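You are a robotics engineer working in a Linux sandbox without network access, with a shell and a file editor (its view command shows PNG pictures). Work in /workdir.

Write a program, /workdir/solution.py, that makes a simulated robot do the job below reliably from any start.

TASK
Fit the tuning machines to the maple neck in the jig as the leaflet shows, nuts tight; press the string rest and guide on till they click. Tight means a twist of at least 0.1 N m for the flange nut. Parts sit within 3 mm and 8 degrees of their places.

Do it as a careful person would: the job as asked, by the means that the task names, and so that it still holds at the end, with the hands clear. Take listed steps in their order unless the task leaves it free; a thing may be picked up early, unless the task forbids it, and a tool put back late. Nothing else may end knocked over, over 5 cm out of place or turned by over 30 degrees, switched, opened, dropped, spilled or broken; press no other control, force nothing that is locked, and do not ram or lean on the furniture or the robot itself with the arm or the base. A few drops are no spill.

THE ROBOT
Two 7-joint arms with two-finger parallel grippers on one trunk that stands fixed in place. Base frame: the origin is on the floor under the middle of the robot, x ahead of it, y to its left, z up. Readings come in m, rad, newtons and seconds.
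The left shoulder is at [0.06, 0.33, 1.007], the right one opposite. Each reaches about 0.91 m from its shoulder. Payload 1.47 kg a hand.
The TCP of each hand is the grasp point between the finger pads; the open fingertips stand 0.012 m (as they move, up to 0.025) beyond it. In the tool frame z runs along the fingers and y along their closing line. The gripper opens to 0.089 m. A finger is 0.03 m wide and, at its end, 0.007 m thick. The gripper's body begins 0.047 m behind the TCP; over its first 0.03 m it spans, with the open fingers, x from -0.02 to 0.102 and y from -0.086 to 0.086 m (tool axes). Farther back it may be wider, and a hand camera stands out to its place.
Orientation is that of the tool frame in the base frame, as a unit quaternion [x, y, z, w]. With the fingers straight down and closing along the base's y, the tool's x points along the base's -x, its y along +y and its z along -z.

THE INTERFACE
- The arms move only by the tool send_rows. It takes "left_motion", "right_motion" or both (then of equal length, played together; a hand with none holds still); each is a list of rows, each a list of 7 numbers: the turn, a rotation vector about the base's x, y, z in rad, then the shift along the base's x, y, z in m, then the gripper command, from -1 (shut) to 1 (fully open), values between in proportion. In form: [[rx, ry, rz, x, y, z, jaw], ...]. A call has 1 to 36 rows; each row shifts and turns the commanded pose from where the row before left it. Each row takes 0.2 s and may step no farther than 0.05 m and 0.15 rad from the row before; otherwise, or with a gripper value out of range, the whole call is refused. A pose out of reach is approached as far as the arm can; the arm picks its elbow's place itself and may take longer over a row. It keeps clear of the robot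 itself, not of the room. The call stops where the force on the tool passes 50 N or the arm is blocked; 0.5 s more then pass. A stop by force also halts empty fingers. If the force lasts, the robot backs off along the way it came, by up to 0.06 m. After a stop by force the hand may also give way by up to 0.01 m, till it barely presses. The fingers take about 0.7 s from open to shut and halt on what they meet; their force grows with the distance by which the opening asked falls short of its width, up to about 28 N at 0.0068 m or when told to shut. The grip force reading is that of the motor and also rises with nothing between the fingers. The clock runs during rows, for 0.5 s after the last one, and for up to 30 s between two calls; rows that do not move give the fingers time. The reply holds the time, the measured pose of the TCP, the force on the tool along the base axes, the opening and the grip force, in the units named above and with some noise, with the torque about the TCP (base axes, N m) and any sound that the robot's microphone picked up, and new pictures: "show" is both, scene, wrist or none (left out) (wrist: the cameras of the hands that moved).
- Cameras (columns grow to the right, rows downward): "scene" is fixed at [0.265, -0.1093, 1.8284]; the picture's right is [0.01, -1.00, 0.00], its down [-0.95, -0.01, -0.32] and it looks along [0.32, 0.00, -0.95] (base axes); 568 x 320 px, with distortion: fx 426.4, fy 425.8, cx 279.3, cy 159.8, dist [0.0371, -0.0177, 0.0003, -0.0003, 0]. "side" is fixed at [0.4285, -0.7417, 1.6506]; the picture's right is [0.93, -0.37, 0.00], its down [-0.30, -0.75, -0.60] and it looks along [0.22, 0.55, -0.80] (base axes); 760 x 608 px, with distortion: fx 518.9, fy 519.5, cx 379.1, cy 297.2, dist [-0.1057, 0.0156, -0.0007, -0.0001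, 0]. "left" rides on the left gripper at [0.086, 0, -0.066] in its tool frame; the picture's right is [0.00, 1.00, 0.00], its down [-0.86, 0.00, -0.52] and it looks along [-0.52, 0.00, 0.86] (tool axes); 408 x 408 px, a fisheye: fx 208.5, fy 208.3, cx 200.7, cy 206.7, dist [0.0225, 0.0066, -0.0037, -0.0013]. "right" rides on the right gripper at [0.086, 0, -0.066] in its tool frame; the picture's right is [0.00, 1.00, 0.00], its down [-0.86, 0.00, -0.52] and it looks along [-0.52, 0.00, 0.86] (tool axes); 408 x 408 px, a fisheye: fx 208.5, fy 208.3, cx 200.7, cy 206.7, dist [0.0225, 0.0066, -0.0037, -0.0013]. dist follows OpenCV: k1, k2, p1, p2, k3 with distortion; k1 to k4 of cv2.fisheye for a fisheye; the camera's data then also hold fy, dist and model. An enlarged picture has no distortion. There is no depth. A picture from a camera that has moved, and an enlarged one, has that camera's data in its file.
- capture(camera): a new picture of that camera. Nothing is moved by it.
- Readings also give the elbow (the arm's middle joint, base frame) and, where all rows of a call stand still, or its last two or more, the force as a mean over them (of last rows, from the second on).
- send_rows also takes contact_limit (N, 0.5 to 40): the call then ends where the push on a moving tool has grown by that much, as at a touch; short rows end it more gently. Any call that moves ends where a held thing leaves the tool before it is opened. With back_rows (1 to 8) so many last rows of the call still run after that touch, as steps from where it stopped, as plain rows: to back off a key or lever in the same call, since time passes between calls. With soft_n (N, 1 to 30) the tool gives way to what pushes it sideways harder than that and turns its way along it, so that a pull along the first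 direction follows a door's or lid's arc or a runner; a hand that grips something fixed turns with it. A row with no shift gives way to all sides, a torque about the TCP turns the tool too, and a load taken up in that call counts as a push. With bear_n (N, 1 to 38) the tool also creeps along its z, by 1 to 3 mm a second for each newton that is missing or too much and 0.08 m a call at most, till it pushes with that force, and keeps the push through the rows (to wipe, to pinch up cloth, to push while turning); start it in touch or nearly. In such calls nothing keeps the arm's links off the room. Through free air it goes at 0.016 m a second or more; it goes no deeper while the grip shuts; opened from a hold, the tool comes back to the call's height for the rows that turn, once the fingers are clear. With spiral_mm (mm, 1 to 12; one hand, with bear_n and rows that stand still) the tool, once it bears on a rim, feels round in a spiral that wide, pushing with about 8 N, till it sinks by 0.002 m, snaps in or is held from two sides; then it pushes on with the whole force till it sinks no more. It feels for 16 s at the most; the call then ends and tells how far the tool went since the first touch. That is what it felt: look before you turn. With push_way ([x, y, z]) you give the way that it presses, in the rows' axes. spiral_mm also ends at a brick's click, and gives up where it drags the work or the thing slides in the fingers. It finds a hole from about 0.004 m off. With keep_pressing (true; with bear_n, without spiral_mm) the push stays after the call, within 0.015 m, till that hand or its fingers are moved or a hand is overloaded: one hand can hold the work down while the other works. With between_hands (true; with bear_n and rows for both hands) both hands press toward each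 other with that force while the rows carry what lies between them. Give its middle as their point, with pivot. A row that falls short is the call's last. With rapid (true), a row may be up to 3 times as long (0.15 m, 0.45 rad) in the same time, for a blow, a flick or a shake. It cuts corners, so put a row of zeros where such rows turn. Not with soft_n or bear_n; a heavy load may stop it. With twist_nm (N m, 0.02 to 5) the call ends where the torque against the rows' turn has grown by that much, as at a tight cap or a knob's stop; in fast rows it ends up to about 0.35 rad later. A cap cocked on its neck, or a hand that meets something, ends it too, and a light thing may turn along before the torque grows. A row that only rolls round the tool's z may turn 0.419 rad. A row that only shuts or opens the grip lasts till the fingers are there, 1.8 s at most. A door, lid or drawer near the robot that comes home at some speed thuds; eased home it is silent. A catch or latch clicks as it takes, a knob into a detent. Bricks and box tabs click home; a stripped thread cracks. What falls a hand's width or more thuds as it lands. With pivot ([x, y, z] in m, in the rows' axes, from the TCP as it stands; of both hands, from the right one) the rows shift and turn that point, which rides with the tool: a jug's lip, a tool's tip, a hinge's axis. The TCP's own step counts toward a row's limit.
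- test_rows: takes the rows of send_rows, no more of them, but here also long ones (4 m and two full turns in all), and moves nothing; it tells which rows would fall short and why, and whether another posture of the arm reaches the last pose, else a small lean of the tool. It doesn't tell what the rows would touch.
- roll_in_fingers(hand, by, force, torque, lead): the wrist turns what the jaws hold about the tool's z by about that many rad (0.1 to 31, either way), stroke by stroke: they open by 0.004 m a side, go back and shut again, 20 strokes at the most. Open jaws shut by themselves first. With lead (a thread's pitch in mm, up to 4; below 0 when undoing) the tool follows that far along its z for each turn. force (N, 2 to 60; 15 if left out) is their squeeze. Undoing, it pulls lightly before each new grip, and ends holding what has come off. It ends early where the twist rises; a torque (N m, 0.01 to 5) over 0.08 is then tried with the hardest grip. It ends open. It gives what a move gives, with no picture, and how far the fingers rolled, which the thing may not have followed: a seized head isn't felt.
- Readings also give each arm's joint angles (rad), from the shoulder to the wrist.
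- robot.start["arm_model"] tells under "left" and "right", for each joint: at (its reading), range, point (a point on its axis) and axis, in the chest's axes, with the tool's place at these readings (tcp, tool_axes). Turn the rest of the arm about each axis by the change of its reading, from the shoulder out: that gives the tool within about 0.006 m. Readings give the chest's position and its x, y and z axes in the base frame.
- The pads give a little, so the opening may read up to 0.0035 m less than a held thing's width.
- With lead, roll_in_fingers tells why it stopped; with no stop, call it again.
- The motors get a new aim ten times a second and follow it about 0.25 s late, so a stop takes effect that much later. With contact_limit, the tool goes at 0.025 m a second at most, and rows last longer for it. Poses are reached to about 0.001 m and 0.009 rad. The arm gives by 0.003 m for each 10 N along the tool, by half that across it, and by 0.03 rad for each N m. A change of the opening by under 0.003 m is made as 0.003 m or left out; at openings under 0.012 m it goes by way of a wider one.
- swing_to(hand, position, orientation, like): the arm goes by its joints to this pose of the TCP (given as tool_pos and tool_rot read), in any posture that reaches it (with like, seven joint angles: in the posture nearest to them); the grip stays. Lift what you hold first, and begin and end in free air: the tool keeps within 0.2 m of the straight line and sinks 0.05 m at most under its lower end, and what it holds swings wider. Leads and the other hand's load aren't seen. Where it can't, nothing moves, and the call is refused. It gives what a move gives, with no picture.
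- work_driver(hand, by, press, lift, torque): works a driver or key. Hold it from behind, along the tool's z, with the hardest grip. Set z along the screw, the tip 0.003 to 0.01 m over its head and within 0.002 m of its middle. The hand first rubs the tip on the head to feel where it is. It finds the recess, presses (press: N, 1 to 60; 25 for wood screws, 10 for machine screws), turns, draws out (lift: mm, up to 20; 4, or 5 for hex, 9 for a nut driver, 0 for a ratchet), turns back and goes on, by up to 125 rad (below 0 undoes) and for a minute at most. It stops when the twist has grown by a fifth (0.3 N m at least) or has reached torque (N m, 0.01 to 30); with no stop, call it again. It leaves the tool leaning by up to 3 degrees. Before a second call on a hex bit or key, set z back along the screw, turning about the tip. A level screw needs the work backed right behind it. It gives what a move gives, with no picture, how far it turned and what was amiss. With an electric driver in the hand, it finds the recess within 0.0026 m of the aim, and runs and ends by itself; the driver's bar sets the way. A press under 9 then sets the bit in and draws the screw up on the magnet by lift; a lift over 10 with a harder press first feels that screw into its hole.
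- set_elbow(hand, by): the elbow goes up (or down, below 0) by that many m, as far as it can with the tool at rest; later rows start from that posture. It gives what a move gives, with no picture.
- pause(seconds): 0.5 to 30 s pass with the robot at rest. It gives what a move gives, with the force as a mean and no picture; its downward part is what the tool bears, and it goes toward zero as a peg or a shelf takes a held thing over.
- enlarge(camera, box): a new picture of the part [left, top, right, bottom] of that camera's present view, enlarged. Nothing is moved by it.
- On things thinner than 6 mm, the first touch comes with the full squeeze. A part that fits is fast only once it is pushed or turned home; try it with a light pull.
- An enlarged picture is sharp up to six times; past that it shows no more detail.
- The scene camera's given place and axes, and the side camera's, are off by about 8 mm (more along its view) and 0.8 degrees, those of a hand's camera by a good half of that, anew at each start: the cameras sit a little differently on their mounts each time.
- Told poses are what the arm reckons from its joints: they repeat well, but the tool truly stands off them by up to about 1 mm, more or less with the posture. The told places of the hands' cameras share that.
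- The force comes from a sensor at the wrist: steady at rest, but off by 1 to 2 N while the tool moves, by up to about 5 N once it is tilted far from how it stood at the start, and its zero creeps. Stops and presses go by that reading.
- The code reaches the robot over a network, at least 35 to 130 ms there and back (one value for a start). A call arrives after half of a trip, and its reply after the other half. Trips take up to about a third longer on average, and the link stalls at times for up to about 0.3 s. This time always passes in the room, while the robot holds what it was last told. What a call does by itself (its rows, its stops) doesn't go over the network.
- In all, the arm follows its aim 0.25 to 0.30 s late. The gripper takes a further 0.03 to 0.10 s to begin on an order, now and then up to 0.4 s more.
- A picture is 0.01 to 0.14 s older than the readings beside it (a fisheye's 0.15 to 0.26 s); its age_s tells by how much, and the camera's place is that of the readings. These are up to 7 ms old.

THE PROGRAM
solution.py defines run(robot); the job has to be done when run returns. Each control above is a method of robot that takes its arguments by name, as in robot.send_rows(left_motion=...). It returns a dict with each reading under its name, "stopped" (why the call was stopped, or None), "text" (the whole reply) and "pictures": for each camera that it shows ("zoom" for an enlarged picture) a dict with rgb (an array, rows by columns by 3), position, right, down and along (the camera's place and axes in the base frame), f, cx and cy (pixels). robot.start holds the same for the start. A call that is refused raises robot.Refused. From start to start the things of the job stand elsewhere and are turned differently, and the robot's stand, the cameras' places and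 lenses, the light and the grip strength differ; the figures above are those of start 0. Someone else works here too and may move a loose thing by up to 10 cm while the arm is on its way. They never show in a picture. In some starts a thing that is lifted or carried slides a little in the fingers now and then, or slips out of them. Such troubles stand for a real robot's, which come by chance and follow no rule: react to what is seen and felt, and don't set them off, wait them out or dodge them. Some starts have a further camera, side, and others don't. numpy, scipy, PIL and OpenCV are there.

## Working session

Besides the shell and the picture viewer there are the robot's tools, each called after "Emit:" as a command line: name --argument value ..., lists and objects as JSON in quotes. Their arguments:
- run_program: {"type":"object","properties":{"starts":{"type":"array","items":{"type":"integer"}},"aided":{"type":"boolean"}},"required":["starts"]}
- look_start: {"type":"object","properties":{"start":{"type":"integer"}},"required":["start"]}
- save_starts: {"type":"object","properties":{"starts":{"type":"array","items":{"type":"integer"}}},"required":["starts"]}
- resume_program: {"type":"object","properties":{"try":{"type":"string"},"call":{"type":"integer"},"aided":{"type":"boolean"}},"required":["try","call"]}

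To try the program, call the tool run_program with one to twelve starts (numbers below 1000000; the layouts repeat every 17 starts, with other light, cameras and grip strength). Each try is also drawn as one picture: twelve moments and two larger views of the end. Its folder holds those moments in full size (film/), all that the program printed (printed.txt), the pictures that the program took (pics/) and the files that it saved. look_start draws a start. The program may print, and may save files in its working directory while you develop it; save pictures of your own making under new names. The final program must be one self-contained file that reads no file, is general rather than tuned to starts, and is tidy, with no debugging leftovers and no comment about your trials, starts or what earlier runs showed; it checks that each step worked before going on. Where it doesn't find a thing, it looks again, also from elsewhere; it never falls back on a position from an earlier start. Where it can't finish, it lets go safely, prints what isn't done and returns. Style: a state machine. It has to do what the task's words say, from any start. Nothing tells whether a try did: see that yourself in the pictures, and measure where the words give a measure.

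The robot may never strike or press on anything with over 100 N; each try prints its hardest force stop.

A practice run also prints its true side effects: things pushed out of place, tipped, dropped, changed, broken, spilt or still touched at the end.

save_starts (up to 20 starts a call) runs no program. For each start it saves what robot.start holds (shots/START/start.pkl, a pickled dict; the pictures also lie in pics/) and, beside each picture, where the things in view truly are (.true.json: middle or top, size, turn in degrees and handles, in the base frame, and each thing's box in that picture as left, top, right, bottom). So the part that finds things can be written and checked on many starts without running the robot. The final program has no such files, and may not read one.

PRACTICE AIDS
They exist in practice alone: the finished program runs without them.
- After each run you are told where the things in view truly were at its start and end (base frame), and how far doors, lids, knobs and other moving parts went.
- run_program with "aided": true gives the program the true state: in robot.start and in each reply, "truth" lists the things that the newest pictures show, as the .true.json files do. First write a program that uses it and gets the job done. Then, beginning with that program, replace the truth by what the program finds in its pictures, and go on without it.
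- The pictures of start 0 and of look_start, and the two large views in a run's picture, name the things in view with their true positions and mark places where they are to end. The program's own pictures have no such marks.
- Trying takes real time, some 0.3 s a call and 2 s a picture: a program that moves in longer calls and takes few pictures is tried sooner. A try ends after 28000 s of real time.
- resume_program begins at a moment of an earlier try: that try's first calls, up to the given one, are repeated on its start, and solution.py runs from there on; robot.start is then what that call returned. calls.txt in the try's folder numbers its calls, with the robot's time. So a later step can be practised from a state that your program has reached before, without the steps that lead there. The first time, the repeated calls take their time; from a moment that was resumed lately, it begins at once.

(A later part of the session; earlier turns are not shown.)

```bash
cd /workdir; cat src/30_arm.py src/40_bench.py
```

```text
# ---------------------------------------------------------------- arms

FULL_OPENING = 0.089


class Arm:
    """One arm with its gripper and its camera."""

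    def __init__(self, robot, side):
        self.robot, self.side, self.reading = robot, side, robot.start
        self.shoulder = np.array(robot.start['chest position']) + robot.start['arm_model'][side]['point'][0]
        self.lens = Lens(robot.start['pictures'][side])
        self.mount = CAMERA_MOUNT
        self.held = None
        self.aim = self.pose
        self.jaw = float(np.clip(2 * self.opening / FULL_OPENING - 1, -1, 1))

    def read(self, name):
        return np.array(self.reading[f'{self.side}_{name}'], float)

    @property
    def pose(self):
        return Pose(self.read('tool_pos'), Rotation.from_quat(self.read('tool_rot')).as_matrix())

    @property
    def opening(self):
        return float(self.read('width'))

    def heard(self):
        """Whether the last call brought the click of a part going home."""
        return 'snap' in str(self.reading.get('heard'))

    def slack(self, pose):
        """How much farther out the arm could still reach than to that pose."""
        wrist = pose.p - 0.247 * pose.R[:, 2] - self.shoulder
        along = wrist @ pose.R[:, 2]
        return 0.647 - np.hypot(along, np.sqrt(max(wrist @ wrist - along ** 2, 0.0)) - 0.076)

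    def facing(self, point):
        """The tool's yaw over that point with the last joint in the middle of its range."""
        return heading(point - self.shoulder) + 180.0

    def winding(self, pose):
        """How far the last joint stands from the middle of its range at that pose, in degrees."""
        return wrap(pose.yaw - self.facing(pose.p))

    def reaches(self, pose, margin=6 * MM):
        return self.slack(pose) > margin and abs(self.winding(pose)) < 155.0

    def send(self, poses, hold=0, **options):
        """Plays the poses as rows; tells whether a stop ended them early."""
        poses = list(poses)
        poses += [poses[-1] if poses else self.aim] * hold
        for first in range(0, len(poses), 36):
            path = [self.aim] + poses[first:first + 36]
            rows = [[*rotvec(b.R @ a.R.T).tolist(), *(b.p - a.p).tolist(), self.jaw] for a, b in zip(path, path[1:])]
            self.reading = self.robot.send_rows(**{f'{self.side}_motion': rows}, **options)
            if self.reading['stopped']:
                self.aim = self.pose
                if "row's line" in self.reading['stopped']:
                    way = (path[-1].p - path[0].p) / max(norm(path[-1].p - path[0].p), 1e-9)
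                    self.aim = Pose(path[0].p + way * (way @ (self.pose.p - path[0].p)), path[0].R)
                if 'left the tool' in self.reading['stopped']:
                    self.held = None
                    raise Trouble(f'what the {self.side} hand held has slipped out')
                return True
            self.aim = path[-1]
        return False

    def trim(self):
        """At rest in free air: draws the reckoned aim toward where the tool really stands."""
        miss = np.r_[self.pose.p - self.aim.p, rotvec(self.pose.R @ self.aim.R.T)]
        self.aim = self.aim.twisted(miss * (1.0 if norm(miss[:3]) > 1.5 * MM or norm(miss[3:]) > 0.025 else 0.4))

    def path(self, start, goal, step=0.04):
        """Poses along a straight line; the tool turns the way round that the last joint allows."""
        spin = wrap(goal.yaw - start.yaw)
        if abs(spin) > 25.0:
            now = self.winding(start)
            if start is self.aim:
                joint = np.degrees(self.read('joint angles')[6]) * (1 if self.side == 'left' else -1)
                now = joint + wrap(now - joint)
            spin += 360.0 * round((self.winding(goal) - now - spin) / 360.0)
        lean = rotvec(start.R.T @ turn('z', -spin) @ goal.R)
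        count = int(max(1, np.ceil(norm(goal.p - start.p) / step), np.ceil((abs(np.radians(spin)) + norm(lean)) / 0.145)))
        return [Pose(start.p + t * (goal.p - start.p), turn('z', t * spin) @ start.R @ Rotation.from_rotvec(t * lean).as_matrix())
                for t in np.arange(1, count + 1) / count]

    def route(self, goals, step):
        poses = []
        for goal in goals:
            poses += self.path(poses[-1] if poses else self.aim, goal, step)
        return poses

    def move(self, *goals, step=0.04, hold=0, **options):
        return self.send(self.route(goals, step), hold, **options)

    def go(self, *goals, step=0.04):
        """Moves through free air and comes to rest; near the shoulder in short legs, minding the elbow."""
        poses = self.route(goals, step)
        leg = 8 if min(norm((pose.p - 0.247 * pose.R[:, 2] - self.shoulder)[:2]) for pose in poses) < 0.5 else 36
        while poses:
            if self.send(poses[:leg], hold=0 if poses[leg:] else 4):
                raise Trouble(f'the {self.side} arm was stopped on its way: {self.reading["stopped"]}')
            poses = poses[leg:]
            if (self.read('elbow')[1] - self.shoulder[1]) * np.sign(self.shoulder[1]) > 0.05:
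                self.reading = self.robot.set_elbow(hand=self.side, by=0.1)
        self.trim()

    def travel(self, goal, height):
        """Goes to the goal by way of that height."""
        ends = [Pose([*pose.p[:2], height], pose.R) for pose in (self.aim, goal) if pose.p[2] < height - MM]
        self.go(*ends, goal)

    def touch(self, goal, force=3.0, slow=8 * MM, hold=0):
        """Moves toward the goal, over the last stretch slowly; tells whether something was met on the way."""
        way = self.aim.p - goal.p
        poses = self.path(self.aim, goal.shifted(way * slow / norm(way)), 5 * MM) if norm(way) > slow else []
        return self.send(poses + self.path(poses[-1] if poses else self.aim, goal, 1.5 * MM), hold, contact_limit=force)

    def press(self, forces):
        """Bears down with each of the forces in turn; tells whether that brought a click."""
        for force in forces:
            if not self.heard():
                self.send([], hold=6, bear_n=force, soft_n=2, push_way=[0.0, 0.0, -1.0])
                log('press', force, self.pose.p * 1e3, self.read('force'))
        return self.heard()

    def feel_in(self, goal, within):
        """Lowers what is held to the goal; where it lands on a rim, feels round for the hole. Tells whether it is in."""
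        self.touch(goal.raised(-2 * MM), slow=12 * MM)
        log('down', (self.pose.p - goal.p) * 1e3, self.read('force'))
        if self.pose.p[2] - goal.p[2] > within:
            self.send([], hold=3, bear_n=7, spiral_mm=2.5, push_way=[0.0, 0.0, -1.0])
            log('spiral', (self.pose.p - goal.p) * 1e3, self.read('force'), (self.reading['stopped'] or '')[28:70])
        return self.pose.p[2] - goal.p[2] < within

    def rise(self, by):
        """Draws the tool straight up, from where it really stands."""
        self.aim = Pose(self.pose.p, self.aim.R)
        self.go(self.aim.raised(min(by, 8 * MM)), self.aim.raised(by), step=0.015)

    def clearance(self, pose, opening, points):
        """How near the hand at that pose comes to the points, up to 1 cm."""
        local = pose.inverse()(points[norm(points - pose.p) < 0.15])
        return min([0.01] + [(local @ planes[:, :3].T + planes[:, 3]).max(1).min(initial=0.01) for planes in hand_planes(opening)])

    def settle(self, goal, within=0.4 * MM, tries=3):
        """Brings the tool to rest within that distance, sideways, of the goal."""
        self.go(goal)
        for _ in range(tries):
            miss = self.pose.p - goal.p
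            if norm(miss[:2]) < within and abs(miss[2]) < 2 * within:
                return
            self.go(goal.raised(2 * MM), goal)

    def grip(self, opening):
        """Drives the jaws to that opening, or onto what lies between them."""
        self.jaw = float(np.clip(2 * opening / FULL_OPENING - 1, -1, 1))
        self.send([], hold=2)
        return self.opening

    def release(self):
        kind, _ = self.held
        self.held = None
        self.grip(kind.opening)

    def wait(self, seconds=0.5):
        self.reading = self.robot.pause(seconds=seconds)

    def look(self, point=None, radius=0.0):
        """A whole picture, or one enlarged to that radius about a point."""
        if point is None:
            data = self.robot.capture(camera=self.side)['pictures'][self.side]
        else:
            camera = self.pose @ self.mount
            half = int(np.clip(self.lens.f[0] * radius / norm(point - camera.p), 34, 130))
            x, y = np.clip(self.lens.project(camera.inverse()(point)), half, self.lens.size - half).astype(int).tolist()
            data = self.robot.enlarge(camera=self.side, box=[x - half, y - half, x + half, y + half])['pictures']['zoom']
        return View(data, self.read('tool_pos'), self.mount, self.opening)

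    def viewpoint(self, point, distance, angle, winding=0.0):
        """The tool's pose from which the camera sees a point that many degrees off the tool's axis."""
        R, a = pointing(self.facing(point) + winding), np.radians(angle)
        return Pose(point - R @ (self.mount.p + distance * np.array([-np.sin(a), 0.0, np.cos(a)])), R)


# ---------------------------------------------------------------- the bench

JIG_BESIDE_NECK = Pose(vec(133, 0, -11))
BOARD_UNDER_JIG = Pose(vec(-55, -100, -15))
NECK_ON_JIG = Pose(vec(z=26))
ANY_YAW = range(0, 360, 15)


class Bench:
    """What is known of the things on the bench, and the moves that fetch and put down loose parts."""

    def __init__(self, robot):
        self.left, self.right = Arm(robot, 'left'), Arm(robot, 'right')
        self.neck = self.jig = self.board = None
        self.loose, self.fitted, self.mistaken, self.blocked = [], [], [], []

    def travel(self, arm, goal):
        arm.travel(goal, self.jig.p[2] + 0.095)

    def descend(self, arm, goal):
        """Travels to above the goal and comes down to it, feeling for anything in the way."""
        self.travel(arm, goal.raised(min(0.05, max(0.0, self.jig.p[2] + 0.095 - goal.p[2]))))
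        if arm.touch(goal, 5.0, 3 * MM, hold=2):
            self.blocked.append(goal)
            log('blocked', (arm.pose.p - goal.p) * 1e3, arm.read('force'))
            raise Trouble(f'something is in the way of the {arm.side} hand')

    def park(self, arm):
        if arm is self.left:
            goal = arm.viewpoint(self.board(vec(0, 335, 0)), 0.30, 8)
        else:
            goal = Pose(self.jig(vec(-100, -330, 250)), pointing(180))
        if norm(goal.p - arm.pose.p) > 5 * MM:
            self.travel(arm, goal)

    def use(self, arm):
        """Gets the other arm out of this one's way."""
        self.park(self.right if arm is self.left else self.left)
        return arm

    def hand_for(self, pose):
        """The left arm if it reaches the pose with ease, else whichever reaches it better."""
        return self.use(max(self.left, self.right, key=lambda arm: min(arm.slack(pose.raised(0.04)), 12 * MM)))

    def count(self, kind):
        return sum(part.kind is kind for part in self.fitted)

    def survey(self):
        """Looks over the end of the board where the loose parts lie."""
        self.park(self.use(self.left))
        views = [self.left.look(self.board(vec(x, y, 0)), 0.097) for x in (-75, 75) for y in (260, 410)]
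        survey = Survey(views, self.board, vec(-165, 185, 0), vec(330, 305, 0))
        self.loose = (survey.find([TUNERS], 6 - self.count(TUNERS)) + survey.find([NUTS], 6 - self.count(NUTS))
                      + survey.find([RESTS, FLAT_RESTS], 1 - self.count(RESTS)) + survey.find([GUIDES], 3))
        log('survey', [sum(p.kind is k for p in self.loose) for k in (TUNERS, NUTS, RESTS, FLAT_RESTS, GUIDES)])

    def obstacles(self, but=None):
        things = [(BOARD, self.board), (PLATE, self.jig), (HEADSTOCK, self.neck)]
        return np.concatenate([pose(shape.points) for shape, pose in things]
                              + [part.points[::3] for part in self.loose + self.fitted if part is not but])

    def effort(self, arm, kind, tool, points):
        """How awkward it is for the arm to open its jaws at that pose; infinite if it cannot."""
        if not (arm.reaches(tool) and arm.reaches(tool.raised(0.08))):
            return np.inf
        room = arm.clearance(tool, kind.opening, points) - 0.6 * MM
        corners = (self.board.inverse() @ tool)(np.concatenate(hand_solids(kind.opening)))
        overhang = (corners - BOARD_HALF)[corners[:, 2] < 0.06, :2].max(initial=0.025) - 0.025
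        setbacks = sum(norm(tool.p - pose.p) < 3 * MM and norm(rotvec(tool.R @ pose.R.T)) < 0.1 for pose in self.blocked)
        return (arm.winding(tool) / 110) ** 2 + 2 * MM / room + overhang / (3 * MM) + 3 * setbacks if room > 0 else np.inf

    def choose(self, arm, part, holds, places=()):
        """The effort, the hold and the place with which the arm best takes the part to one of the places."""
        best, points = (np.inf, None, None), self.obstacles(but=part)
        near = [points[norm(points - pose.p) < 0.13] for pose in (part.pose, *places[:1])]
        for hold, cost in sorted(holds, key=lambda entry: entry[1]):
            if cost < best[0]:
                cost += self.effort(arm, part.kind, part.pose @ hold, near[0])
            if cost < best[0]:
                ends = [(cost + self.effort(arm, part.kind, place @ hold, near[1]), hold, place) for place in places]
                best = min(best, *ends or [(cost, hold, None)], key=lambda entry: entry[0])
        return best

    def pick_out(self, kinds, effort=lambda part: 0.0):
        """Surveys the loose parts and returns the handiest of these kinds, as a close look shows it."""
        self.survey()
        parts = [part for part in self.loose if part.kind in kinds]
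        if not parts:
            raise Trouble(f'no {kinds[0].name} is to be seen')
        part = min(parts, key=lambda part: min(effort(part), 20.0) - 8 * part.merit
                   + 30 * sum(norm(part.pose.p - spot) < 8 * MM for spot in self.mistaken))
        return self.look_closely(self.left, part)

    def look_closely(self, arm, part):
        yaw = arm.facing(part.pose.p) - part.pose.yaw
        hovers = [part.pose.raised(0.05) @ part.kind.hold(yaw, pitch) for pitch in (0, 10, 20, 30)]
        self.travel(arm, next((pose for pose in hovers if arm.reaches(pose.raised(0.03))), hovers[-1]))
        view = arm.look(part.pose(part.kind.middle), part.kind.radius + 14 * MM)
        seen = inspect(view, part, self.board)
        log('inspect', seen.kind.name, 'flat' * (seen.kind is FLAT_RESTS), part.merit, seen.merit, self.board.inverse() @ seen.pose); show(view, (seen.kind.shape, seen.pose))
        if seen.merit < 0.42:
            self.mistaken.append(part.pose.p)
            raise Trouble(f'the {part.kind.name} is not where it seemed to be')
        self.loose = [other for other in self.loose if other is not part and norm(other.pose.p - seen.pose.p) > 14 * MM] + [seen]
        return seen

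    def take(self, arm, part, hold):
        """Grips the part and lifts it a little."""
        kind, tool = part.kind, part.pose @ hold
        arm.grip(kind.opening)
        self.descend(arm, tool)
        if norm(arm.pose.p - tool.p) > 0.8 * MM:
            arm.settle(tool, 0.6 * MM)
        width = arm.grip(0.0)
        log('take', kind.name, 'width', width * 1e3, 'winding', arm.winding(tool), 'lean', 180 - hold.tilt, 'miss', (arm.pose.p - tool.p) * 1e3)
        if not -1.5 * MM < width - kind.width < 4.5 * MM:
            arm.grip(kind.opening)
            raise Trouble(f'the {kind.name} is not between the fingers')
        miss = part.pose.inverse()(arm.pose.p) - hold.p
        arm.held = kind, hold.shifted(miss - hold.R[:, 1] * (miss @ hold.R[:, 1]))
        self.loose.remove(part)
        arm.rise(0.02)

    def put_down(self, arm, taker=None, holds=None):
        """Sets what the arm holds on a free spot of the mat, where the taker can get it with one of the holds."""
        kind, hold = arm.held
        taker, holds = taker or arm, holds or kind.holds(ANY_YAW, pitches=[0])
        points = self.obstacles()
        tall = points[points[:, 2] > self.board.p[2] + 2 * MM]
        spots = [self.board(vec(x, y)) for x in range(-100, 101, 20) for y in range(225, 431, 20)]
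        spots = [spot for spot in spots if taker.slack(upright(spot) @ kind.hold(0)) > 0.02]
        spots.sort(key=lambda spot: 0.1 * norm(spot - arm.pose.p) - min(norm((tall - spot)[:, :2]).min(), kind.radius + 25 * MM))
        for spot in spots:
            near = points[norm(points - spot) < 0.13]
            effort, place = min(((self.effort(arm, kind, place @ hold, near)
                                  + min(cost + (taker.winding(place @ way) / 110) ** 2 for way, cost in holds), place)
                                 for place in (upright(spot, yaw) for yaw in ANY_YAW)), key=lambda entry: entry[0])
            if effort < np.inf:
                break
        else:
            raise Trouble(f'there is no room to put the {kind.name} down')
        self.travel(arm, (place @ hold).raised(0.04))
        arm.touch((place @ hold).raised(-3 * MM), slow=12 * MM)
        log('put down', kind.name, self.board.inverse() @ place, (arm.pose.p - (place @ hold).p) * 1e3)
        arm.release()
        arm.rise(0.05)
        self.loose.append(Part(kind, place))
        return self.loose[-1]

    def shift(self, part, taker, holds):
        """Moves a part with the left hand from where it is awkward to get to a better spot."""
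        kind, arm = part.kind, self.use(self.left)
        yaws = (90, 270) if kind in (RESTS, FLAT_RESTS) else ANY_YAW
        if kind is RESTS:
            part.kind = kind = FLAT_RESTS
        if part.pose.p[2] < self.board.p[2] - MM:
            out = beyond_edge(self.board, part.pose.p)[1]
            part.pose = upright([*part.pose(vec(z=4.5))[:2], self.board.p[2] - BOARD_THICKNESS], part.pose.yaw)
            yaws = [heading(out) - part.pose.yaw + yaw for yaw in (0, 180)]
        _, hold, _ = self.choose(arm, part, kind.holds(yaws, offsets=(-12, -10, -8, 8, 10, 12)))
        if hold is None:
            self.mistaken.append(part.pose.p)
            raise Trouble(f'the {kind.name} cannot be got at')
        self.take(arm, part, hold)
        return self.put_down(arm, taker, holds)

    def fetch(self, arm, part, holds, places=()):
        """Takes a part up, if need be by way of a better spot; returns that one of the places which suits the hold."""
        if places:
            points = self.obstacles(but=part)
            points = points[norm(points - places[0].p) < 0.13]
            holds = [way for way in holds if any(self.effort(arm, part.kind, place @ way[0], points) < np.inf for place in places)]
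        if not holds:
            raise Trouble(f'the place of the {part.kind.name} is out of reach')
        effort, hold, place = self.choose(arm, part, holds, places)
        if effort > 12.0 or part.pose.p[2] < self.board.p[2] - MM:
            part = self.shift(part, arm, holds)
            part = self.look_closely(self.use(arm), part)
            effort, hold, place = self.choose(arm, part, holds, places)
        elif arm is not self.left:
            part = self.look_closely(self.use(arm), part)
            effort, hold, place = self.choose(arm, part, holds, places)
        log('fetch', part.kind.name, 'effort', effort)
        if hold is None:
            raise Trouble(f'the {part.kind.name} cannot be got at')
        self.take(arm, part, hold)
        return place

    def present(self, arm, place, height, radius):
        """Brings the held part that high over its place and corrects the hold by a close picture, which it returns."""
        kind, hold = arm.held
        self.descend(arm, (place @ hold).raised(height))
        tool = Pose(arm.pose.p, (place @ hold).R)
        expected = tool @ hold.inverse()
        view = arm.look((expected(kind.middle) + place(kind.middle)) / 2, radius)
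        seen, merit = locate(view, kind.shape, [expected], 2.5 * MM, kind.freedom)
        log('held', kind.name, merit, expected.inverse() @ seen, 'width', arm.opening * 1e3); show(view, (kind.shape, seen))
        if merit < 0.35:
            raise Trouble(f'the {kind.name} has shifted in the fingers')
        arm.held = kind, seen.inverse() @ tool
        return view.behind((kind.shape, seen))
```

```bash
cd /workdir; cat src/50_job.py
```

```text
# ---------------------------------------------------------------- the job

NUT_GAP = 6 * MM                    # a nut that sits loose on its post stands this high
THREAD_PITCH = 1 * MM
TIGHT = 0.16
PIN_PLACE = Pose(vec(0, -66.3, 0))
SLOT_PLACE = Pose(vec(0, -97.8, 6))
NECK_HOLD = Pose(vec(0, -240, 14.2), pointing(-90))
FLAT_IN_UPRIGHT = Pose(vec(0, -2.8, 5.8), [[-1, 0, 0], [0, 0, 1], [0, 1, 0]])


class Job(Bench):
    """The state machine: each state is a method that returns the next one."""

    def __init__(self, robot):
        super().__init__(robot)
        self.empty_nests = self.bare_posts = None
        self.loose_nuts = {}
        self.rest_top = None

    # ---- finding the work

    def glimpses(self):
        """Whole pictures from both hands: first from where they are, then from other places."""
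        yield from (self.left.look(), self.right.look())
        for x, yaw in itertools.product((0.45, 0.55), (180, 120, 240)):
            self.right.go(Pose([x, -0.15, 1.1], pointing(yaw)))
            yield self.right.look()

    def find_work(self):
        for view in self.glimpses():
            match, guess = find_headstock(view, np.arange(0.69, 0.88, 0.03))
            if match < 0.25:
                continue
            self.jig = guess @ JIG_BESIDE_NECK
            self.park(self.right)
            self.left.go(self.left.viewpoint(guess.p, 0.22, 10))
            match, self.neck = find_headstock(self.left.look(guess.p, 0.085), guess.p[2] + np.arange(-0.04, 0.041, 0.01))
            if match > 0.5:
                return self.calibrate_left
        raise Trouble('the neck is nowhere to be seen')

    def calibrate(self, arm):
        """Finds where the arm's camera really sits, by the holes seen from all round and a touch on the jig."""
        sightings = []
        for winding, distance, angle in ((-120, 0.13, 10), (-60, 0.17, 30), (0, 0.13, 10), (0, 0.17, 30),
                                         (60, 0.13, 10), (120, 0.17, 30)):
            self.travel(arm, arm.viewpoint(self.neck.p, distance, angle, winding))
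            view = arm.look(self.neck.p, 0.065)
            seen, merit = fit_holes(view, self.neck, 16 * MM)
            if merit > 0.5:
                sightings.append((view, seen))
        if len(sightings) < 5:
            raise Trouble('the holes do not show clearly')
        arm.mount, neck, miss = fit_mount(sightings, CAMERA_MOUNT, self.neck)
        if miss > 0.4 * MM:
            raise Trouble('the sightings of the holes disagree')
        jig = neck @ JIG_BESIDE_NECK
        spots = [Pose(jig(vec(x, y, 0)), pointing(jig.yaw + 180)) for x, y in ((-40, 70), (-30, -110))]
        spot = max(spots, key=arm.slack).raised(finger_reach(0.0))
        arm.grip(0.0)
        self.travel(arm, spot.raised(22 * MM))
        if not arm.touch(spot.raised(-22 * MM), slow=44 * MM):
            raise Trouble("the jig's plate is not where it should be")
        error = arm.pose.p[2] - spot.p[2]
        arm.rise(0.05)
        arm.mount, self.neck, self.jig = arm.mount.raised(-error), neck.raised(error), jig.raised(error)
        log('calibrated', arm.side, (arm.mount.p - CAMERA_MOUNT.p) * 1e3, 'miss', miss * 1e3, 'n', len(sightings), self.neck, 'error', error * 1e3)

    def calibrate_left(self):
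        self.calibrate(self.left)
        self.board = self.jig @ BOARD_UNDER_JIG
        return self.calibrate_right

    def calibrate_right(self):
        self.calibrate(self.use(self.right))
        self.bare_posts = sorted(range(6), key=lambda index: -norm(self.nest(index).p - self.left.shoulder))
        self.empty_nests = list(self.bare_posts)
        return self.fit_tuner

    # ---- the tuners

    def nest(self, index):
        return self.jig @ upright(POSTS[index] * MM, -90 * np.sign(POSTS[index][0]))

    def see_nests(self, view, radius=3 * MM):
        """Takes the jig's place from a picture of the nests."""
        jig, merit = locate(view.behind(*[(TUNER, part.pose) for part in self.fitted]), NESTS, [self.jig], radius, PLANAR)
        log('nests', merit, self.jig.inverse() @ jig); show(view, (NESTS, jig))
        if merit < 0.4:
            raise Trouble('the nests do not show clearly')
        self.jig = upright(jig.p, self.jig.yaw + 0.3 * wrap(jig.yaw - self.jig.yaw))

    def fit_tuner(self):
        arm, index = self.left, self.empty_nests[0]
        nest, holds = self.nest(index), TUNERS.holds(range(-190, 11, 10))
        part = self.pick_out([TUNERS], lambda part: self.choose(arm, part, holds, [nest])[0])
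        self.fetch(arm, part, holds, [nest])
        for _ in range(2):
            self.present(arm, self.nest(index), 12 * MM, 38 * MM)
            self.see_nests(arm.look(self.jig.p, 0.06).behind((TUNER, arm.pose @ arm.held[1].inverse())))
            goal = self.nest(index) @ arm.held[1]
            arm.settle(goal.raised(8 * MM))
            if arm.feel_in(goal, 2.5 * MM):
                arm.release()
                arm.rise(0.04)
                self.fitted.append(Part(TUNERS, self.nest(index)))
                return self.check_nests
            arm.rise(0.02)
        raise Trouble('the tuner does not go into its nest')

    def check_nests(self):
        arm = self.use(self.left)
        self.travel(arm, arm.viewpoint(self.jig(vec(z=15)), 0.19, 22))
        view = arm.look(self.jig(vec(z=15)), 0.072)
        self.see_nests(view, 6 * MM)
        screens, self.fitted, self.empty_nests, shown = self.fitted, [], [], []
        for index in self.bare_posts:
            nest = self.nest(index)
            others = [(TUNER, part.pose) for part in screens if norm(part.pose.p - nest.p) > 0.02]
            seen, merit = locate(view.behind(*others), TUNER, [nest], 3 * MM, PLANAR)
            shown.append((index, round(merit, 2), round(norm(seen.p - nest.p) * 1e3, 1), round(wrap(seen.yaw - nest.yaw), 1), seen))
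            if merit > 0.36:
                self.fitted.append(Part(TUNERS, nest))
            else:
                self.empty_nests.append(index)
        log('seated', ' '.join('%d:%.2f/%.1f/%.1f' % e[:4] for e in shown)); show(view, *[(TUNER, e[4]) for e in shown])
        return self.fit_tuner if self.empty_nests else self.take_neck

    # ---- the neck

    def take_neck(self):
        left, right = self.use(self.left), self.right
        self.travel(left, left.viewpoint(self.neck.p, 0.17, 5))
        seen, merit = fit_holes(left.look(self.neck.p, 0.065), self.neck, 5 * MM)
        log('neck', merit, self.neck.inverse() @ seen)
        if merit < 0.5:
            raise Trouble('the neck is not where it was')
        self.travel(left, left.viewpoint(self.jig(vec(z=60)), 0.17, 5))
        self.see_nests(left.look(self.jig(vec(z=10)), 0.07))
        self.grip_neck()
        right.go(right.aim.raised(0.012), step=0.006)
        right.go(right.aim.raised(0.062), step=0.012)
        return self.lower_neck

    def grip_neck(self):
        arm, tool = self.right, self.neck @ NECK_HOLD
        arm.grip(0.068)
        self.descend(arm, tool)
        width = arm.grip(0.0)
        log('neck width', width * 1e3, (arm.pose.p - tool.p) * 1e3, arm.pose.yaw - tool.yaw)
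        if abs(width - 47.6 * MM) > 3 * MM:
            arm.grip(0.068)
            raise Trouble('the neck is not between the fingers')

    def lower_neck(self):
        left, right = self.left, self.right
        neck = self.jig.raised(73 * MM)
        right.go(neck @ NECK_HOLD, step=0.02)
        for height in (66, 64, 56, 48, 40):
            view = left.look(neck.p, 0.06)
            neck, merit = locate(view, HOLES, [neck.raised(z * MM) for z in (0, -4, -8, 4)], 6 * MM, FREE); show(view, (HOLES, neck))
            log('track', merit, self.jig.inverse() @ neck, rotvec(neck.R) * 57.3, right.read('force'), right.pose.yaw)
            before = right.pose.p
            goal = Pose(before + self.jig.raised(height * MM).p - neck.p, right.aim.R)
            right.settle(goal) if height > 60 else right.go(goal, step=0.004)
            neck = neck.shifted(right.pose.p - before)
        seat = right.pose.raised((self.jig @ NECK_ON_JIG).p[2] - neck.p[2])
        hit = right.touch(Pose(seat.p, right.aim.R).raised(-1 * MM), 12.0, 20 * MM, hold=2)
        log('neck down', hit, (right.pose.p - seat.p) * 1e3, 'vs pick', (right.pose.p - (self.neck @ NECK_HOLD).p)[2] * 1e3, right.read('force'))
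        right.grip(0.066)
        right.rise(0.05)
        self.neck = self.jig @ NECK_ON_JIG
        return self.check_neck

    def check_neck(self):
        """Feels whether the fretboard has come down at both ends."""
        arm = self.right
        arm.grip(0.0)
        for y in (-470, -150):
            spot = self.neck @ Pose(vec(0, y, 11) + finger_reach(0.0) * UP, pointing(180))
            self.travel(arm, spot.raised(0.022))
            arm.touch(spot.raised(-4 * MM), slow=16 * MM)
            log('fretboard at', y, (arm.pose.p - spot.p) * 1e3)
            arm.rise(0.02)
        return self.set_nut

    # ---- the nuts

    def post(self, index):
        return self.neck @ Pose(POSTS[index] * MM)

    def set_nut(self):
        if not self.bare_posts:
            return self.tighten_nut
        arm, index = self.left, self.bare_posts[0]
        holds = NUTS.holds(range(30, 360, 60), offsets=(-7, 7))
        places = [upright(self.post(index).p, yaw) for yaw in ANY_YAW]
        place = self.fetch(arm, self.pick_out([NUTS]), holds, places)
        view = self.present(arm, place, 23 * MM, 24 * MM)
        place, merit = locate(view, POST, [place], 2.5 * MM, SLIDING)
        log('post', merit, self.post(index).inverse() @ place); show(view, (POST, place))
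        goal = place @ arm.held[1]
        arm.settle(goal.raised(20 * MM))
        if not arm.feel_in(goal.raised(NUT_GAP), 3 * MM):
            raise Trouble('the nut does not go over its post')
        arm.release()
        arm.rise(0.03)
        self.fitted.append(Part(NUTS, place.raised(NUT_GAP)))
        self.loose_nuts[self.bare_posts.pop(0)] = NUT_GAP
        return self.set_nut

    def tighten_nut(self):
        if not self.loose_nuts:
            return self.fit_rest
        index = next(iter(self.loose_nuts))
        post = self.post(index)
        arm = self.hand_for(upright(post.p) @ NUTS.hold(0))
        middle = arm.facing(post.p)
        for pitch, span in ((0, 240), (6, 120), (10, 60), (14, 60), (18, 60), (24, 60)):
            hold = NUTS.hold(0, pitch).raised(0.5 * MM * (pitch == 0))
            if all(arm.slack(upright(post.p, middle + side * (span / 2 + 30)).raised(0.03) @ hold) > 4 * MM for side in (-1, 1)):
                break
        arm.grip(NUTS.opening)
        self.travel(arm, upright(post.p, middle).raised(0.034) @ hold)
        view = arm.look(post(vec(z=10)), 0.02)
        nut, merit = locate(view.behind((POST, post)), NUT, [upright(post.p, yaw).raised(self.loose_nuts[index]) for yaw in range(0, 60, 6)], 2.5 * MM, PLANAR)
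        log('nut on post', index, arm.side, pitch, merit, post.inverse() @ nut); show(view, (NUT, nut))
        axis = np.r_[nut.p[:2], post.p[2]]

        def at(yaw):
            return upright(axis, yaw).raised(self.loose_nuts[index]) @ hold

        def twist():
            return (arm.read('wrist_torque') + np.cross(arm.pose.p - axis, arm.read('force')))[2]

        def arc(start, end, fast):
            count = int(np.ceil(np.radians(abs(end - start)) / (0.41 if fast and not pitch else 0.14)))
            poses = [at(yaw) for yaw in np.linspace(start, end, count + 1)[1:]]
            return poses if pitch else [Pose(arm.aim.p, pose.R) for pose in poses]

        flats, turned = nut.yaw + 30, 0.0
        while turned < 3600:
            start = middle + span / 2 + wrap(flats - middle - span / 2, 60)
            if turned:
                arm.send(arc(arm.aim.yaw + 360 * round((middle - arm.aim.yaw) / 360), start, True) + [at(start)], hold=1)
            else:
                arm.go(at(start).raised(0.02))
                arm.touch(at(start), 5.0)
                arm.settle(at(start))
            idle = twist()
            width = arm.grip(0.0)
            stopped = arm.send(arc(start, start - span, self.loose_nuts[index] > 1.5 * MM), twist_nm=0.08)
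            yaw = start - span
            if stopped:
                yaw = middle + wrap(arm.pose.yaw - middle)
                twists = []
                for yaw in yaw - 2.0 * np.arange(1, 16):
                    arm.send([at(yaw)], hold=2)
                    twists.append(twist() - idle)
                    if twists[-1] > TIGHT:
                        break
                log('finish', turned + start - yaw, 'width', width * 1e3, arm.opening * 1e3, np.array(twists) * 100)
            arm.grip(NUTS.opening)
            turned += start - yaw
            flats = yaw
            self.loose_nuts[index] = max(0.0, self.loose_nuts[index] - (start - yaw) / 360 * THREAD_PITCH)
            if abs(width - NUTS.width) > 0.5 * MM: log('width', width * 1e3, turned)
            if stopped and max(twists) > 0.13:
                arm.rise(0.03)
                del self.loose_nuts[index]
                return self.tighten_nut
        raise Trouble('the nut does not come tight')

    # ---- the string rest

    def meeting(self):
        """The upright rest's pose where it passes from hand to hand."""
        return Pose([0.45, 0.0, self.jig.p[2] + 0.125], turn('x', 45))

    def pass_to_right(self):
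        left, right = self.left, self.right
        _, hold = left.held
        if hold.R[1, 0] > 0:
            hold = upright(vec(), 180) @ hold
        tool = self.meeting() @ FLAT_IN_UPRIGHT @ hold
        self.travel(left, Pose(tool.p, pointing(tool.yaw)))
        left.settle(tool)
        bar = self.meeting().shifted(left.pose.p - tool.p)
        grip = RESTS.hold(180)
        right.grip(RESTS.opening)
        right.go(bar @ grip.raised(0.06))
        right.go(bar @ grip.raised(0.015), step=0.015)
        if right.touch(bar @ grip):
            raise Trouble('the right hand does not get round the string rest')
        right.send([], hold=3)
        miss = bar.inverse()(right.pose.p) - grip.p
        log('handover', right.grip(0.0) * 1e3, miss * 1e3)
        left.release()
        right.held = RESTS, grip.shifted(miss * [1, 0, 1])
        right.go(bar @ grip.raised(0.06), step=0.015)

    def pass_to_left(self):
        left, right = self.left, self.right
        _, grip = right.held
        hold = FLAT_RESTS.hold(90)
        tool = self.meeting() @ FLAT_IN_UPRIGHT @ hold
        self.travel(right, Pose((self.meeting() @ grip.raised(0.06)).p, pointing(180)))
        right.go(self.meeting() @ grip.raised(0.06))
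        left.grip(FLAT_RESTS.opening)
        self.travel(left, Pose(tool.p, pointing(tool.yaw)))
        left.settle(tool)
        right.go(self.meeting() @ grip.raised(0.015), step=0.015)
        if right.touch(self.meeting() @ grip):
            raise Trouble('the string rest does not get between the left fingers')
        right.send([], hold=3)
        log('handback', left.grip(0.0) * 1e3)
        right.release()
        left.held = FLAT_RESTS, hold
        right.go(self.meeting() @ grip.raised(0.06), step=0.015)

    def fit_rest(self):
        slot = self.neck @ SLOT_PLACE
        part = self.pick_out([RESTS, FLAT_RESTS])
        if part.kind is RESTS:
            self.fetch(self.right, part, RESTS.holds((0, 180), pitches=[0]))
            if self.right.held[1].R[1, 1] > 0:
                self.right.held = RESTS, upright(vec(), 180) @ self.right.held[1]
        else:
            yaws = (90, 270) if self.rest_top is None else (90,) if part.pose.R[:, 1] @ self.rest_top > 0 else (270,)
            self.fetch(self.left, part, FLAT_RESTS.holds(yaws, pitches=[0]))
            self.pass_to_right()
        arm = self.use(self.right)
        view = self.present(arm, slot, 16 * MM, 36 * MM)
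        seen, merit = locate(view, SLOT, [slot], 2 * MM, SLIDING)
        log('slot', merit, slot.inverse() @ seen); show(view, (SLOT, seen))
        slot = seen if merit > 0.5 else slot
        goal = slot @ arm.held[1]
        arm.go((slot @ Pose(vec(0, -9, 11)) @ arm.held[1]))
        arm.touch(slot @ Pose(vec(0, -9, 0)) @ arm.held[1], slow=12 * MM)
        fretboard = arm.pose.p[2] - goal.p[2]
        log('fretboard', fretboard * 1e3)
        across = 0.0
        for _ in range(8):
            arm.rise(2.5 * MM + goal.p[2] + fretboard - arm.pose.p[2])
            arm.settle((slot @ Pose(across * slot.R[:, 1] @ slot.R) @ arm.held[1]).raised(fretboard + 2.5 * MM))
            arm.touch(arm.aim.raised(-11 * MM), slow=12 * MM)
            depth = goal.p[2] + fretboard - arm.pose.p[2]
            log('peck', depth * 1e3, (arm.pose.p - goal.p) * 1e3, arm.read('force'))
            if depth > 3 * MM or arm.heard():
                break
            across = (arm.pose.p - goal.p) @ slot.R[:, 1] + (0.6 if depth < MM else -0.6) * MM
        else:
            raise Trouble('the string rest does not go into its slot')
        if arm.press((10, 18, 26)):
            arm.release()
            arm.rise(0.04)
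            self.fitted.append(Part(RESTS, slot))
            return self.set_guide
        arm.rise(0.04)
        self.pass_to_left()
        self.park(self.right)
        self.left.go(Pose(self.left.aim.p, pointing(-90)))
        self.rest_top = -self.put_down(self.left, holds=FLAT_RESTS.holds([270], pitches=[0])).pose.R[:, 1]
        raise Trouble('the string rest does not click in this way up')

    # ---- the string guide

    def set_guide(self):
        arm, pin = self.left, self.neck @ PIN_PLACE
        places = [upright(pin.p, yaw) for yaw in ANY_YAW]
        place = self.fetch(arm, self.pick_out([GUIDES]), GUIDES.holds(ANY_YAW, offsets=(-7, 7)), places)
        view = self.present(arm, place, 18 * MM, 22 * MM)
        place, merit = locate(view, PIN, [place], 2.5 * MM, SLIDING)
        log('pin', merit, pin.inverse() @ place); show(view, (PIN, place))
        goal = place @ arm.held[1]
        arm.settle(goal.raised(9 * MM), 0.3 * MM)
        if not arm.feel_in(goal, 4 * MM):
            raise Trouble('the guide does not go over its pin')
        clicked = arm.heard()
        arm.release()
        arm.rise(0.03)
        self.fitted.append(Part(GUIDES, place))
        return self.withdraw if clicked else self.press_guide

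    def press_guide(self):
        top = upright(self.fitted[-1].pose.p, self.neck.yaw) @ Pose(vec(z=11.4) + finger_reach(0.0) * UP, pointing(180))
        arm = self.hand_for(top)
        arm.grip(0.0)
        self.travel(arm, top.raised(0.012))
        arm.settle(top.raised(6 * MM))
        arm.touch(top.raised(-2 * MM))
        log('touch', (arm.pose.p - top.p) * 1e3)
        clicked = arm.press((10, 18, 26, 32, 38))
        arm.rise(0.04)
        if not clicked:
            raise Trouble('the guide does not click')
        return self.withdraw

    def withdraw(self):
        self.park(self.left)
        self.park(self.right)
        return None

    # ---- running

    def let_go(self):
        """After a trouble: puts down what the hands hold and draws them clear."""
        for arm in (self.left, self.right):
            if arm.pose.p[2] < self.jig.p[2] + 0.09:
                arm.rise(0.03)
            if arm.held:
                self.put_down(arm)

    def run(self, state):
        troubles = collections.Counter()
        while state:
            try:
                log('STATE', state.__name__)
                state = state()
            except Trouble as trouble:
                log('TROUBLE', trouble)
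                troubles[state.__name__] += 1
                self.let_go()
                if troubles[state.__name__] > 4:
                    print(f'Not done: {state.__name__}: {trouble}')
                    return
        print('Done')


def run(robot):
    job = Job(robot)
    job.run(job.find_work)
```

```bash
cd /workdir; cat src/dbg.py lib.py tr.py mont.py; ls runs | tail -50; nproc; free -g
```

```text
# ---- development aids (not part of the final program)
import pickle, time
from PIL import Image
np.set_printoptions(precision=4, suppress=True, linewidth=170)
Pose.__repr__ = lambda s: '<%s yaw %.1f tilt %.1f>' % ((s.p * 1e3).round(1).tolist(), wrap(s.yaw), s.tilt)
_N = [0]
_view_init = View.__init__
def _vi(s, data, tcp, mount, opening):
    _view_init(s, data, tcp, mount, opening)
    if not globals().get('OFFLINE'):
        _N[0] += 1; s.n = _N[0]
        pickle.dump(({k: v for k, v in data.items() if k != 'rgb'}, tcp, mount.p, mount.R, opening), open('v%03d.pkl' % s.n, 'wb'))
        Image.fromarray(data['rgb']).save('v%03d.jpg' % s.n, quality=97, subsampling=0)
View.__init__ = _vi
def load(run, n, start='*'):
    import glob
    f = glob.glob('/workdir/runs/%03d_start%s/v%03d.pkl' % (run, start, n))[0]
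    data, tcp, p, R, o = pickle.load(open(f, 'rb')); data['rgb'] = np.array(Image.open(f[:-4] + '.jpg'))
    v = View(data, tcp, Pose(p, R), o); v.n = n
    return v
def overlay(view, *fits, sc=1.5):
    im = cv2.resize((np.clip(view.rgb / 255., 0, 1) ** 0.7 * 255).astype(np.uint8), None, fx=sc, fy=sc, interpolation=cv2.INTER_CUBIC)
    for shape, pose in fits:
        for u in view.project(view.edges(shape, pose)[1]):
            cv2.circle(im, tuple(((u + .5) * sc * 16 - 8).astype(int).tolist()), 14, (255, 0, 255), -1, cv2.LINE_AA, 4)
    return im
def show(view, *fits):
    Image.fromarray(overlay(view, *fits)).save('o%03d.jpg' % view.n, quality=90)
def rep(a, t=''):
    r = a.reading
    extra = [l for l in r['text'].split('\n') if not l.startswith(('left', 'right', 'chest', 'clock'))]
    print(t, 't%.0f' % r['clock'], a.pose.__repr__().split(' tilt')[0], 'F', a.read('force').tolist(), 'T', a.read('wrist_torque').tolist(), 'w %.1f' % (a.opening * 1e3), a.read('gripper_force'), '|'.join(extra)[:TEXT], flush=True)
TEXT = 60
def resumed(robot):
    if 'left' not in robot.start['pictures'] or 'right' not in robot.start['pictures']:
        robot.start['pictures'] = {k: robot.capture(camera=k)['pictures'][k] for k in ('left', 'right')}

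_CLOCK = [0.0]
_CALLS = [0]
def log(*a):
    line = ' '.join(map(str, ['%4.0f c%d v%d' % (_CLOCK[0], _CALLS[0], _N[0]), *[('%.2f' % x if isinstance(x, (float, np.floating)) else x.round(1).tolist() if isinstance(x, np.ndarray) else x) for x in a]]))
    if globals().get('OFFLINE'): print(line); return
    open('log.txt', 'a').write(line + '\n')
    if a[0] in ('TROUBLE', 'ELBOW'): print(line[:90], flush=True)
class _Robot:
    def __init__(s, r): s._r = r; s.start = r.start; s.Refused = r.Refused
    def __getattr__(s, name):
        def call(**k):
            r = getattr(s._r, name)(**k); _CALLS[0] += 1; _CLOCK[0] = r.get('clock', _CLOCK[0])
            if r.get('left_elbow', [0, 0])[1] > 0.41 and _CALLS[0] > 8: log('ELBOW', r['left_elbow'])
            if r.get('heard'): log('heard', r['heard'])
            if r.get('stopped') and not any(x in k for x in ('contact_limit', 'twist_nm', 'spiral_mm')): log('stopped', r['stopped'])
            elif r.get('stopped') and ' 50' in r['stopped']: log('stopped', r['stopped'])
            if 'truth' in r and r.get('pictures'): open('truth.txt', 'a').write('%d %s\n' % (_CALLS[0], [(t['name'][:6], t['centre'], t['yaw'], t['tilt']) for t in r['truth']]))
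            return r
        return call
_STATE = {}
_job_init = Job.__init__
def _dump(job):
    pk = lambda p: p and (p.p, p.R)
    kinds = [TUNERS, NUTS, RESTS, FLAT_RESTS, GUIDES]
    conv = lambda v: ('P', v.p, v.R) if isinstance(v, Pose) else ('K', kinds.index(v)) if isinstance(v, Kind) else ('T', conv(v.kind), conv(v.pose)) if isinstance(v, Part) else ('L', [conv(x) for x in v]) if isinstance(v, (list, tuple)) else ('V', v)
    return {**{k: conv(v) for k, v in vars(job).items() if not isinstance(v, Arm) and k != 'robot' and not callable(v) or isinstance(v, Pose)},
            **{(a.side, k): conv(getattr(a, k)) for a in (job.left, job.right) for k in ('mount', 'aim', 'jaw', 'held')}}
def _restore(job, d):
    kinds = [TUNERS, NUTS, RESTS, FLAT_RESTS, GUIDES]
    back = lambda v: Pose(v[1], v[2]) if v[0] == 'P' else kinds[v[1]] if v[0] == 'K' else Part(back(v[1]), back(v[2])) if v[0] == 'T' else [back(x) for x in v[1]] if v[0] == 'L' else v[1]
    for k, v in d.items():
        setattr(getattr(job, k[0]), k[1], back(v)) if isinstance(k, tuple) else setattr(job, k, back(v))
_log = log
def log(*a):
    if a[0] == 'STATE' and _STATE.get('job'): pickle.dump((a[1], _dump(_STATE['job'])), open('s%04d.pkl' % _CALLS[0], 'wb'))
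    _log(*a)
RESUME = None
def run(robot):
    robot = _Robot(robot)
    if RESUME:
        import base64
        resumed(robot)
    job = _STATE['job'] = Job(robot)
    if RESUME:
        name, d = pickle.loads(base64.b64decode(RESUME[1])); _restore(job, d); _CALLS[0] += RESUME[0]
        job.run(getattr(job, name))
    else:
        job.run(job.find_work)
import glob
OFFLINE=True
exec(''.join(open(f).read() for f in sorted(glob.glob('/workdir/src/[0-8]*.py'))+['/workdir/src/dbg.py']))
import json,glob
NAMES={'tuning machine':TUNERS,'flange nut':NUTS,'string guide':GUIDES,'bone string rest':RESTS}
def truth(start):
    out=[]
    for t in json.load(open(f'/workdir/shots/{start%17}/pics/000_left.true.json'))['things']:
        if t['name'] in NAMES:
            k=NAMES[t['name']]; p=np.array(t['centre'])
            if k is TUNERS: p=upright(p,t['yaw'])(vec(y=-15))
            out.append((k,p,t['yaw'],t['tilt']))
    return out
import sys
from PIL import Image
# mont.py out cols scale files...
out,cols,sc=sys.argv[1],int(sys.argv[2]),float(sys.argv[3]); ims=[Image.open(f).convert('RGB') for f in sys.argv[4:]]
ims=[i.resize((int(i.width*sc),int(i.height*sc)),Image.LANCZOS) for i in ims]
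w=max(i.width for i in ims);h=max(i.height for i in ims)
W=Image.new('RGB',(w*cols,h*((len(ims)+cols-1)//cols)))
for k,i in enumerate(ims): W.paste(i,((k%cols)*w,(k//cols)*h))
W.save(out)
019_start5
020_start5
021_start5
022_start5
023_start5
024_start5
025_start5
026_start5
027_start5
028_start5
029_start5
030_start17
030_start18
030_start19
030_start23
030_start24
030_start26
031_start17
032_start34
032_start35
032_start36
032_start37
032_start38
032_start40
032_start41
032_start42
032_start43
032_start46
032_start49
032_start50
033_start51
033_start52
033_start53
033_start56
033_start57
033_start62
034_start68
034_start69
034_start71
034_start72
034_start74
034_start75
034_start76
034_start77
034_start78
034_start80
034_start81
034_start83
035_start1
036_start1
2
               total        used        free      shared  buff/cache   available
Mem:               3           0           3           0           0           3
Swap:              0           0           0
```

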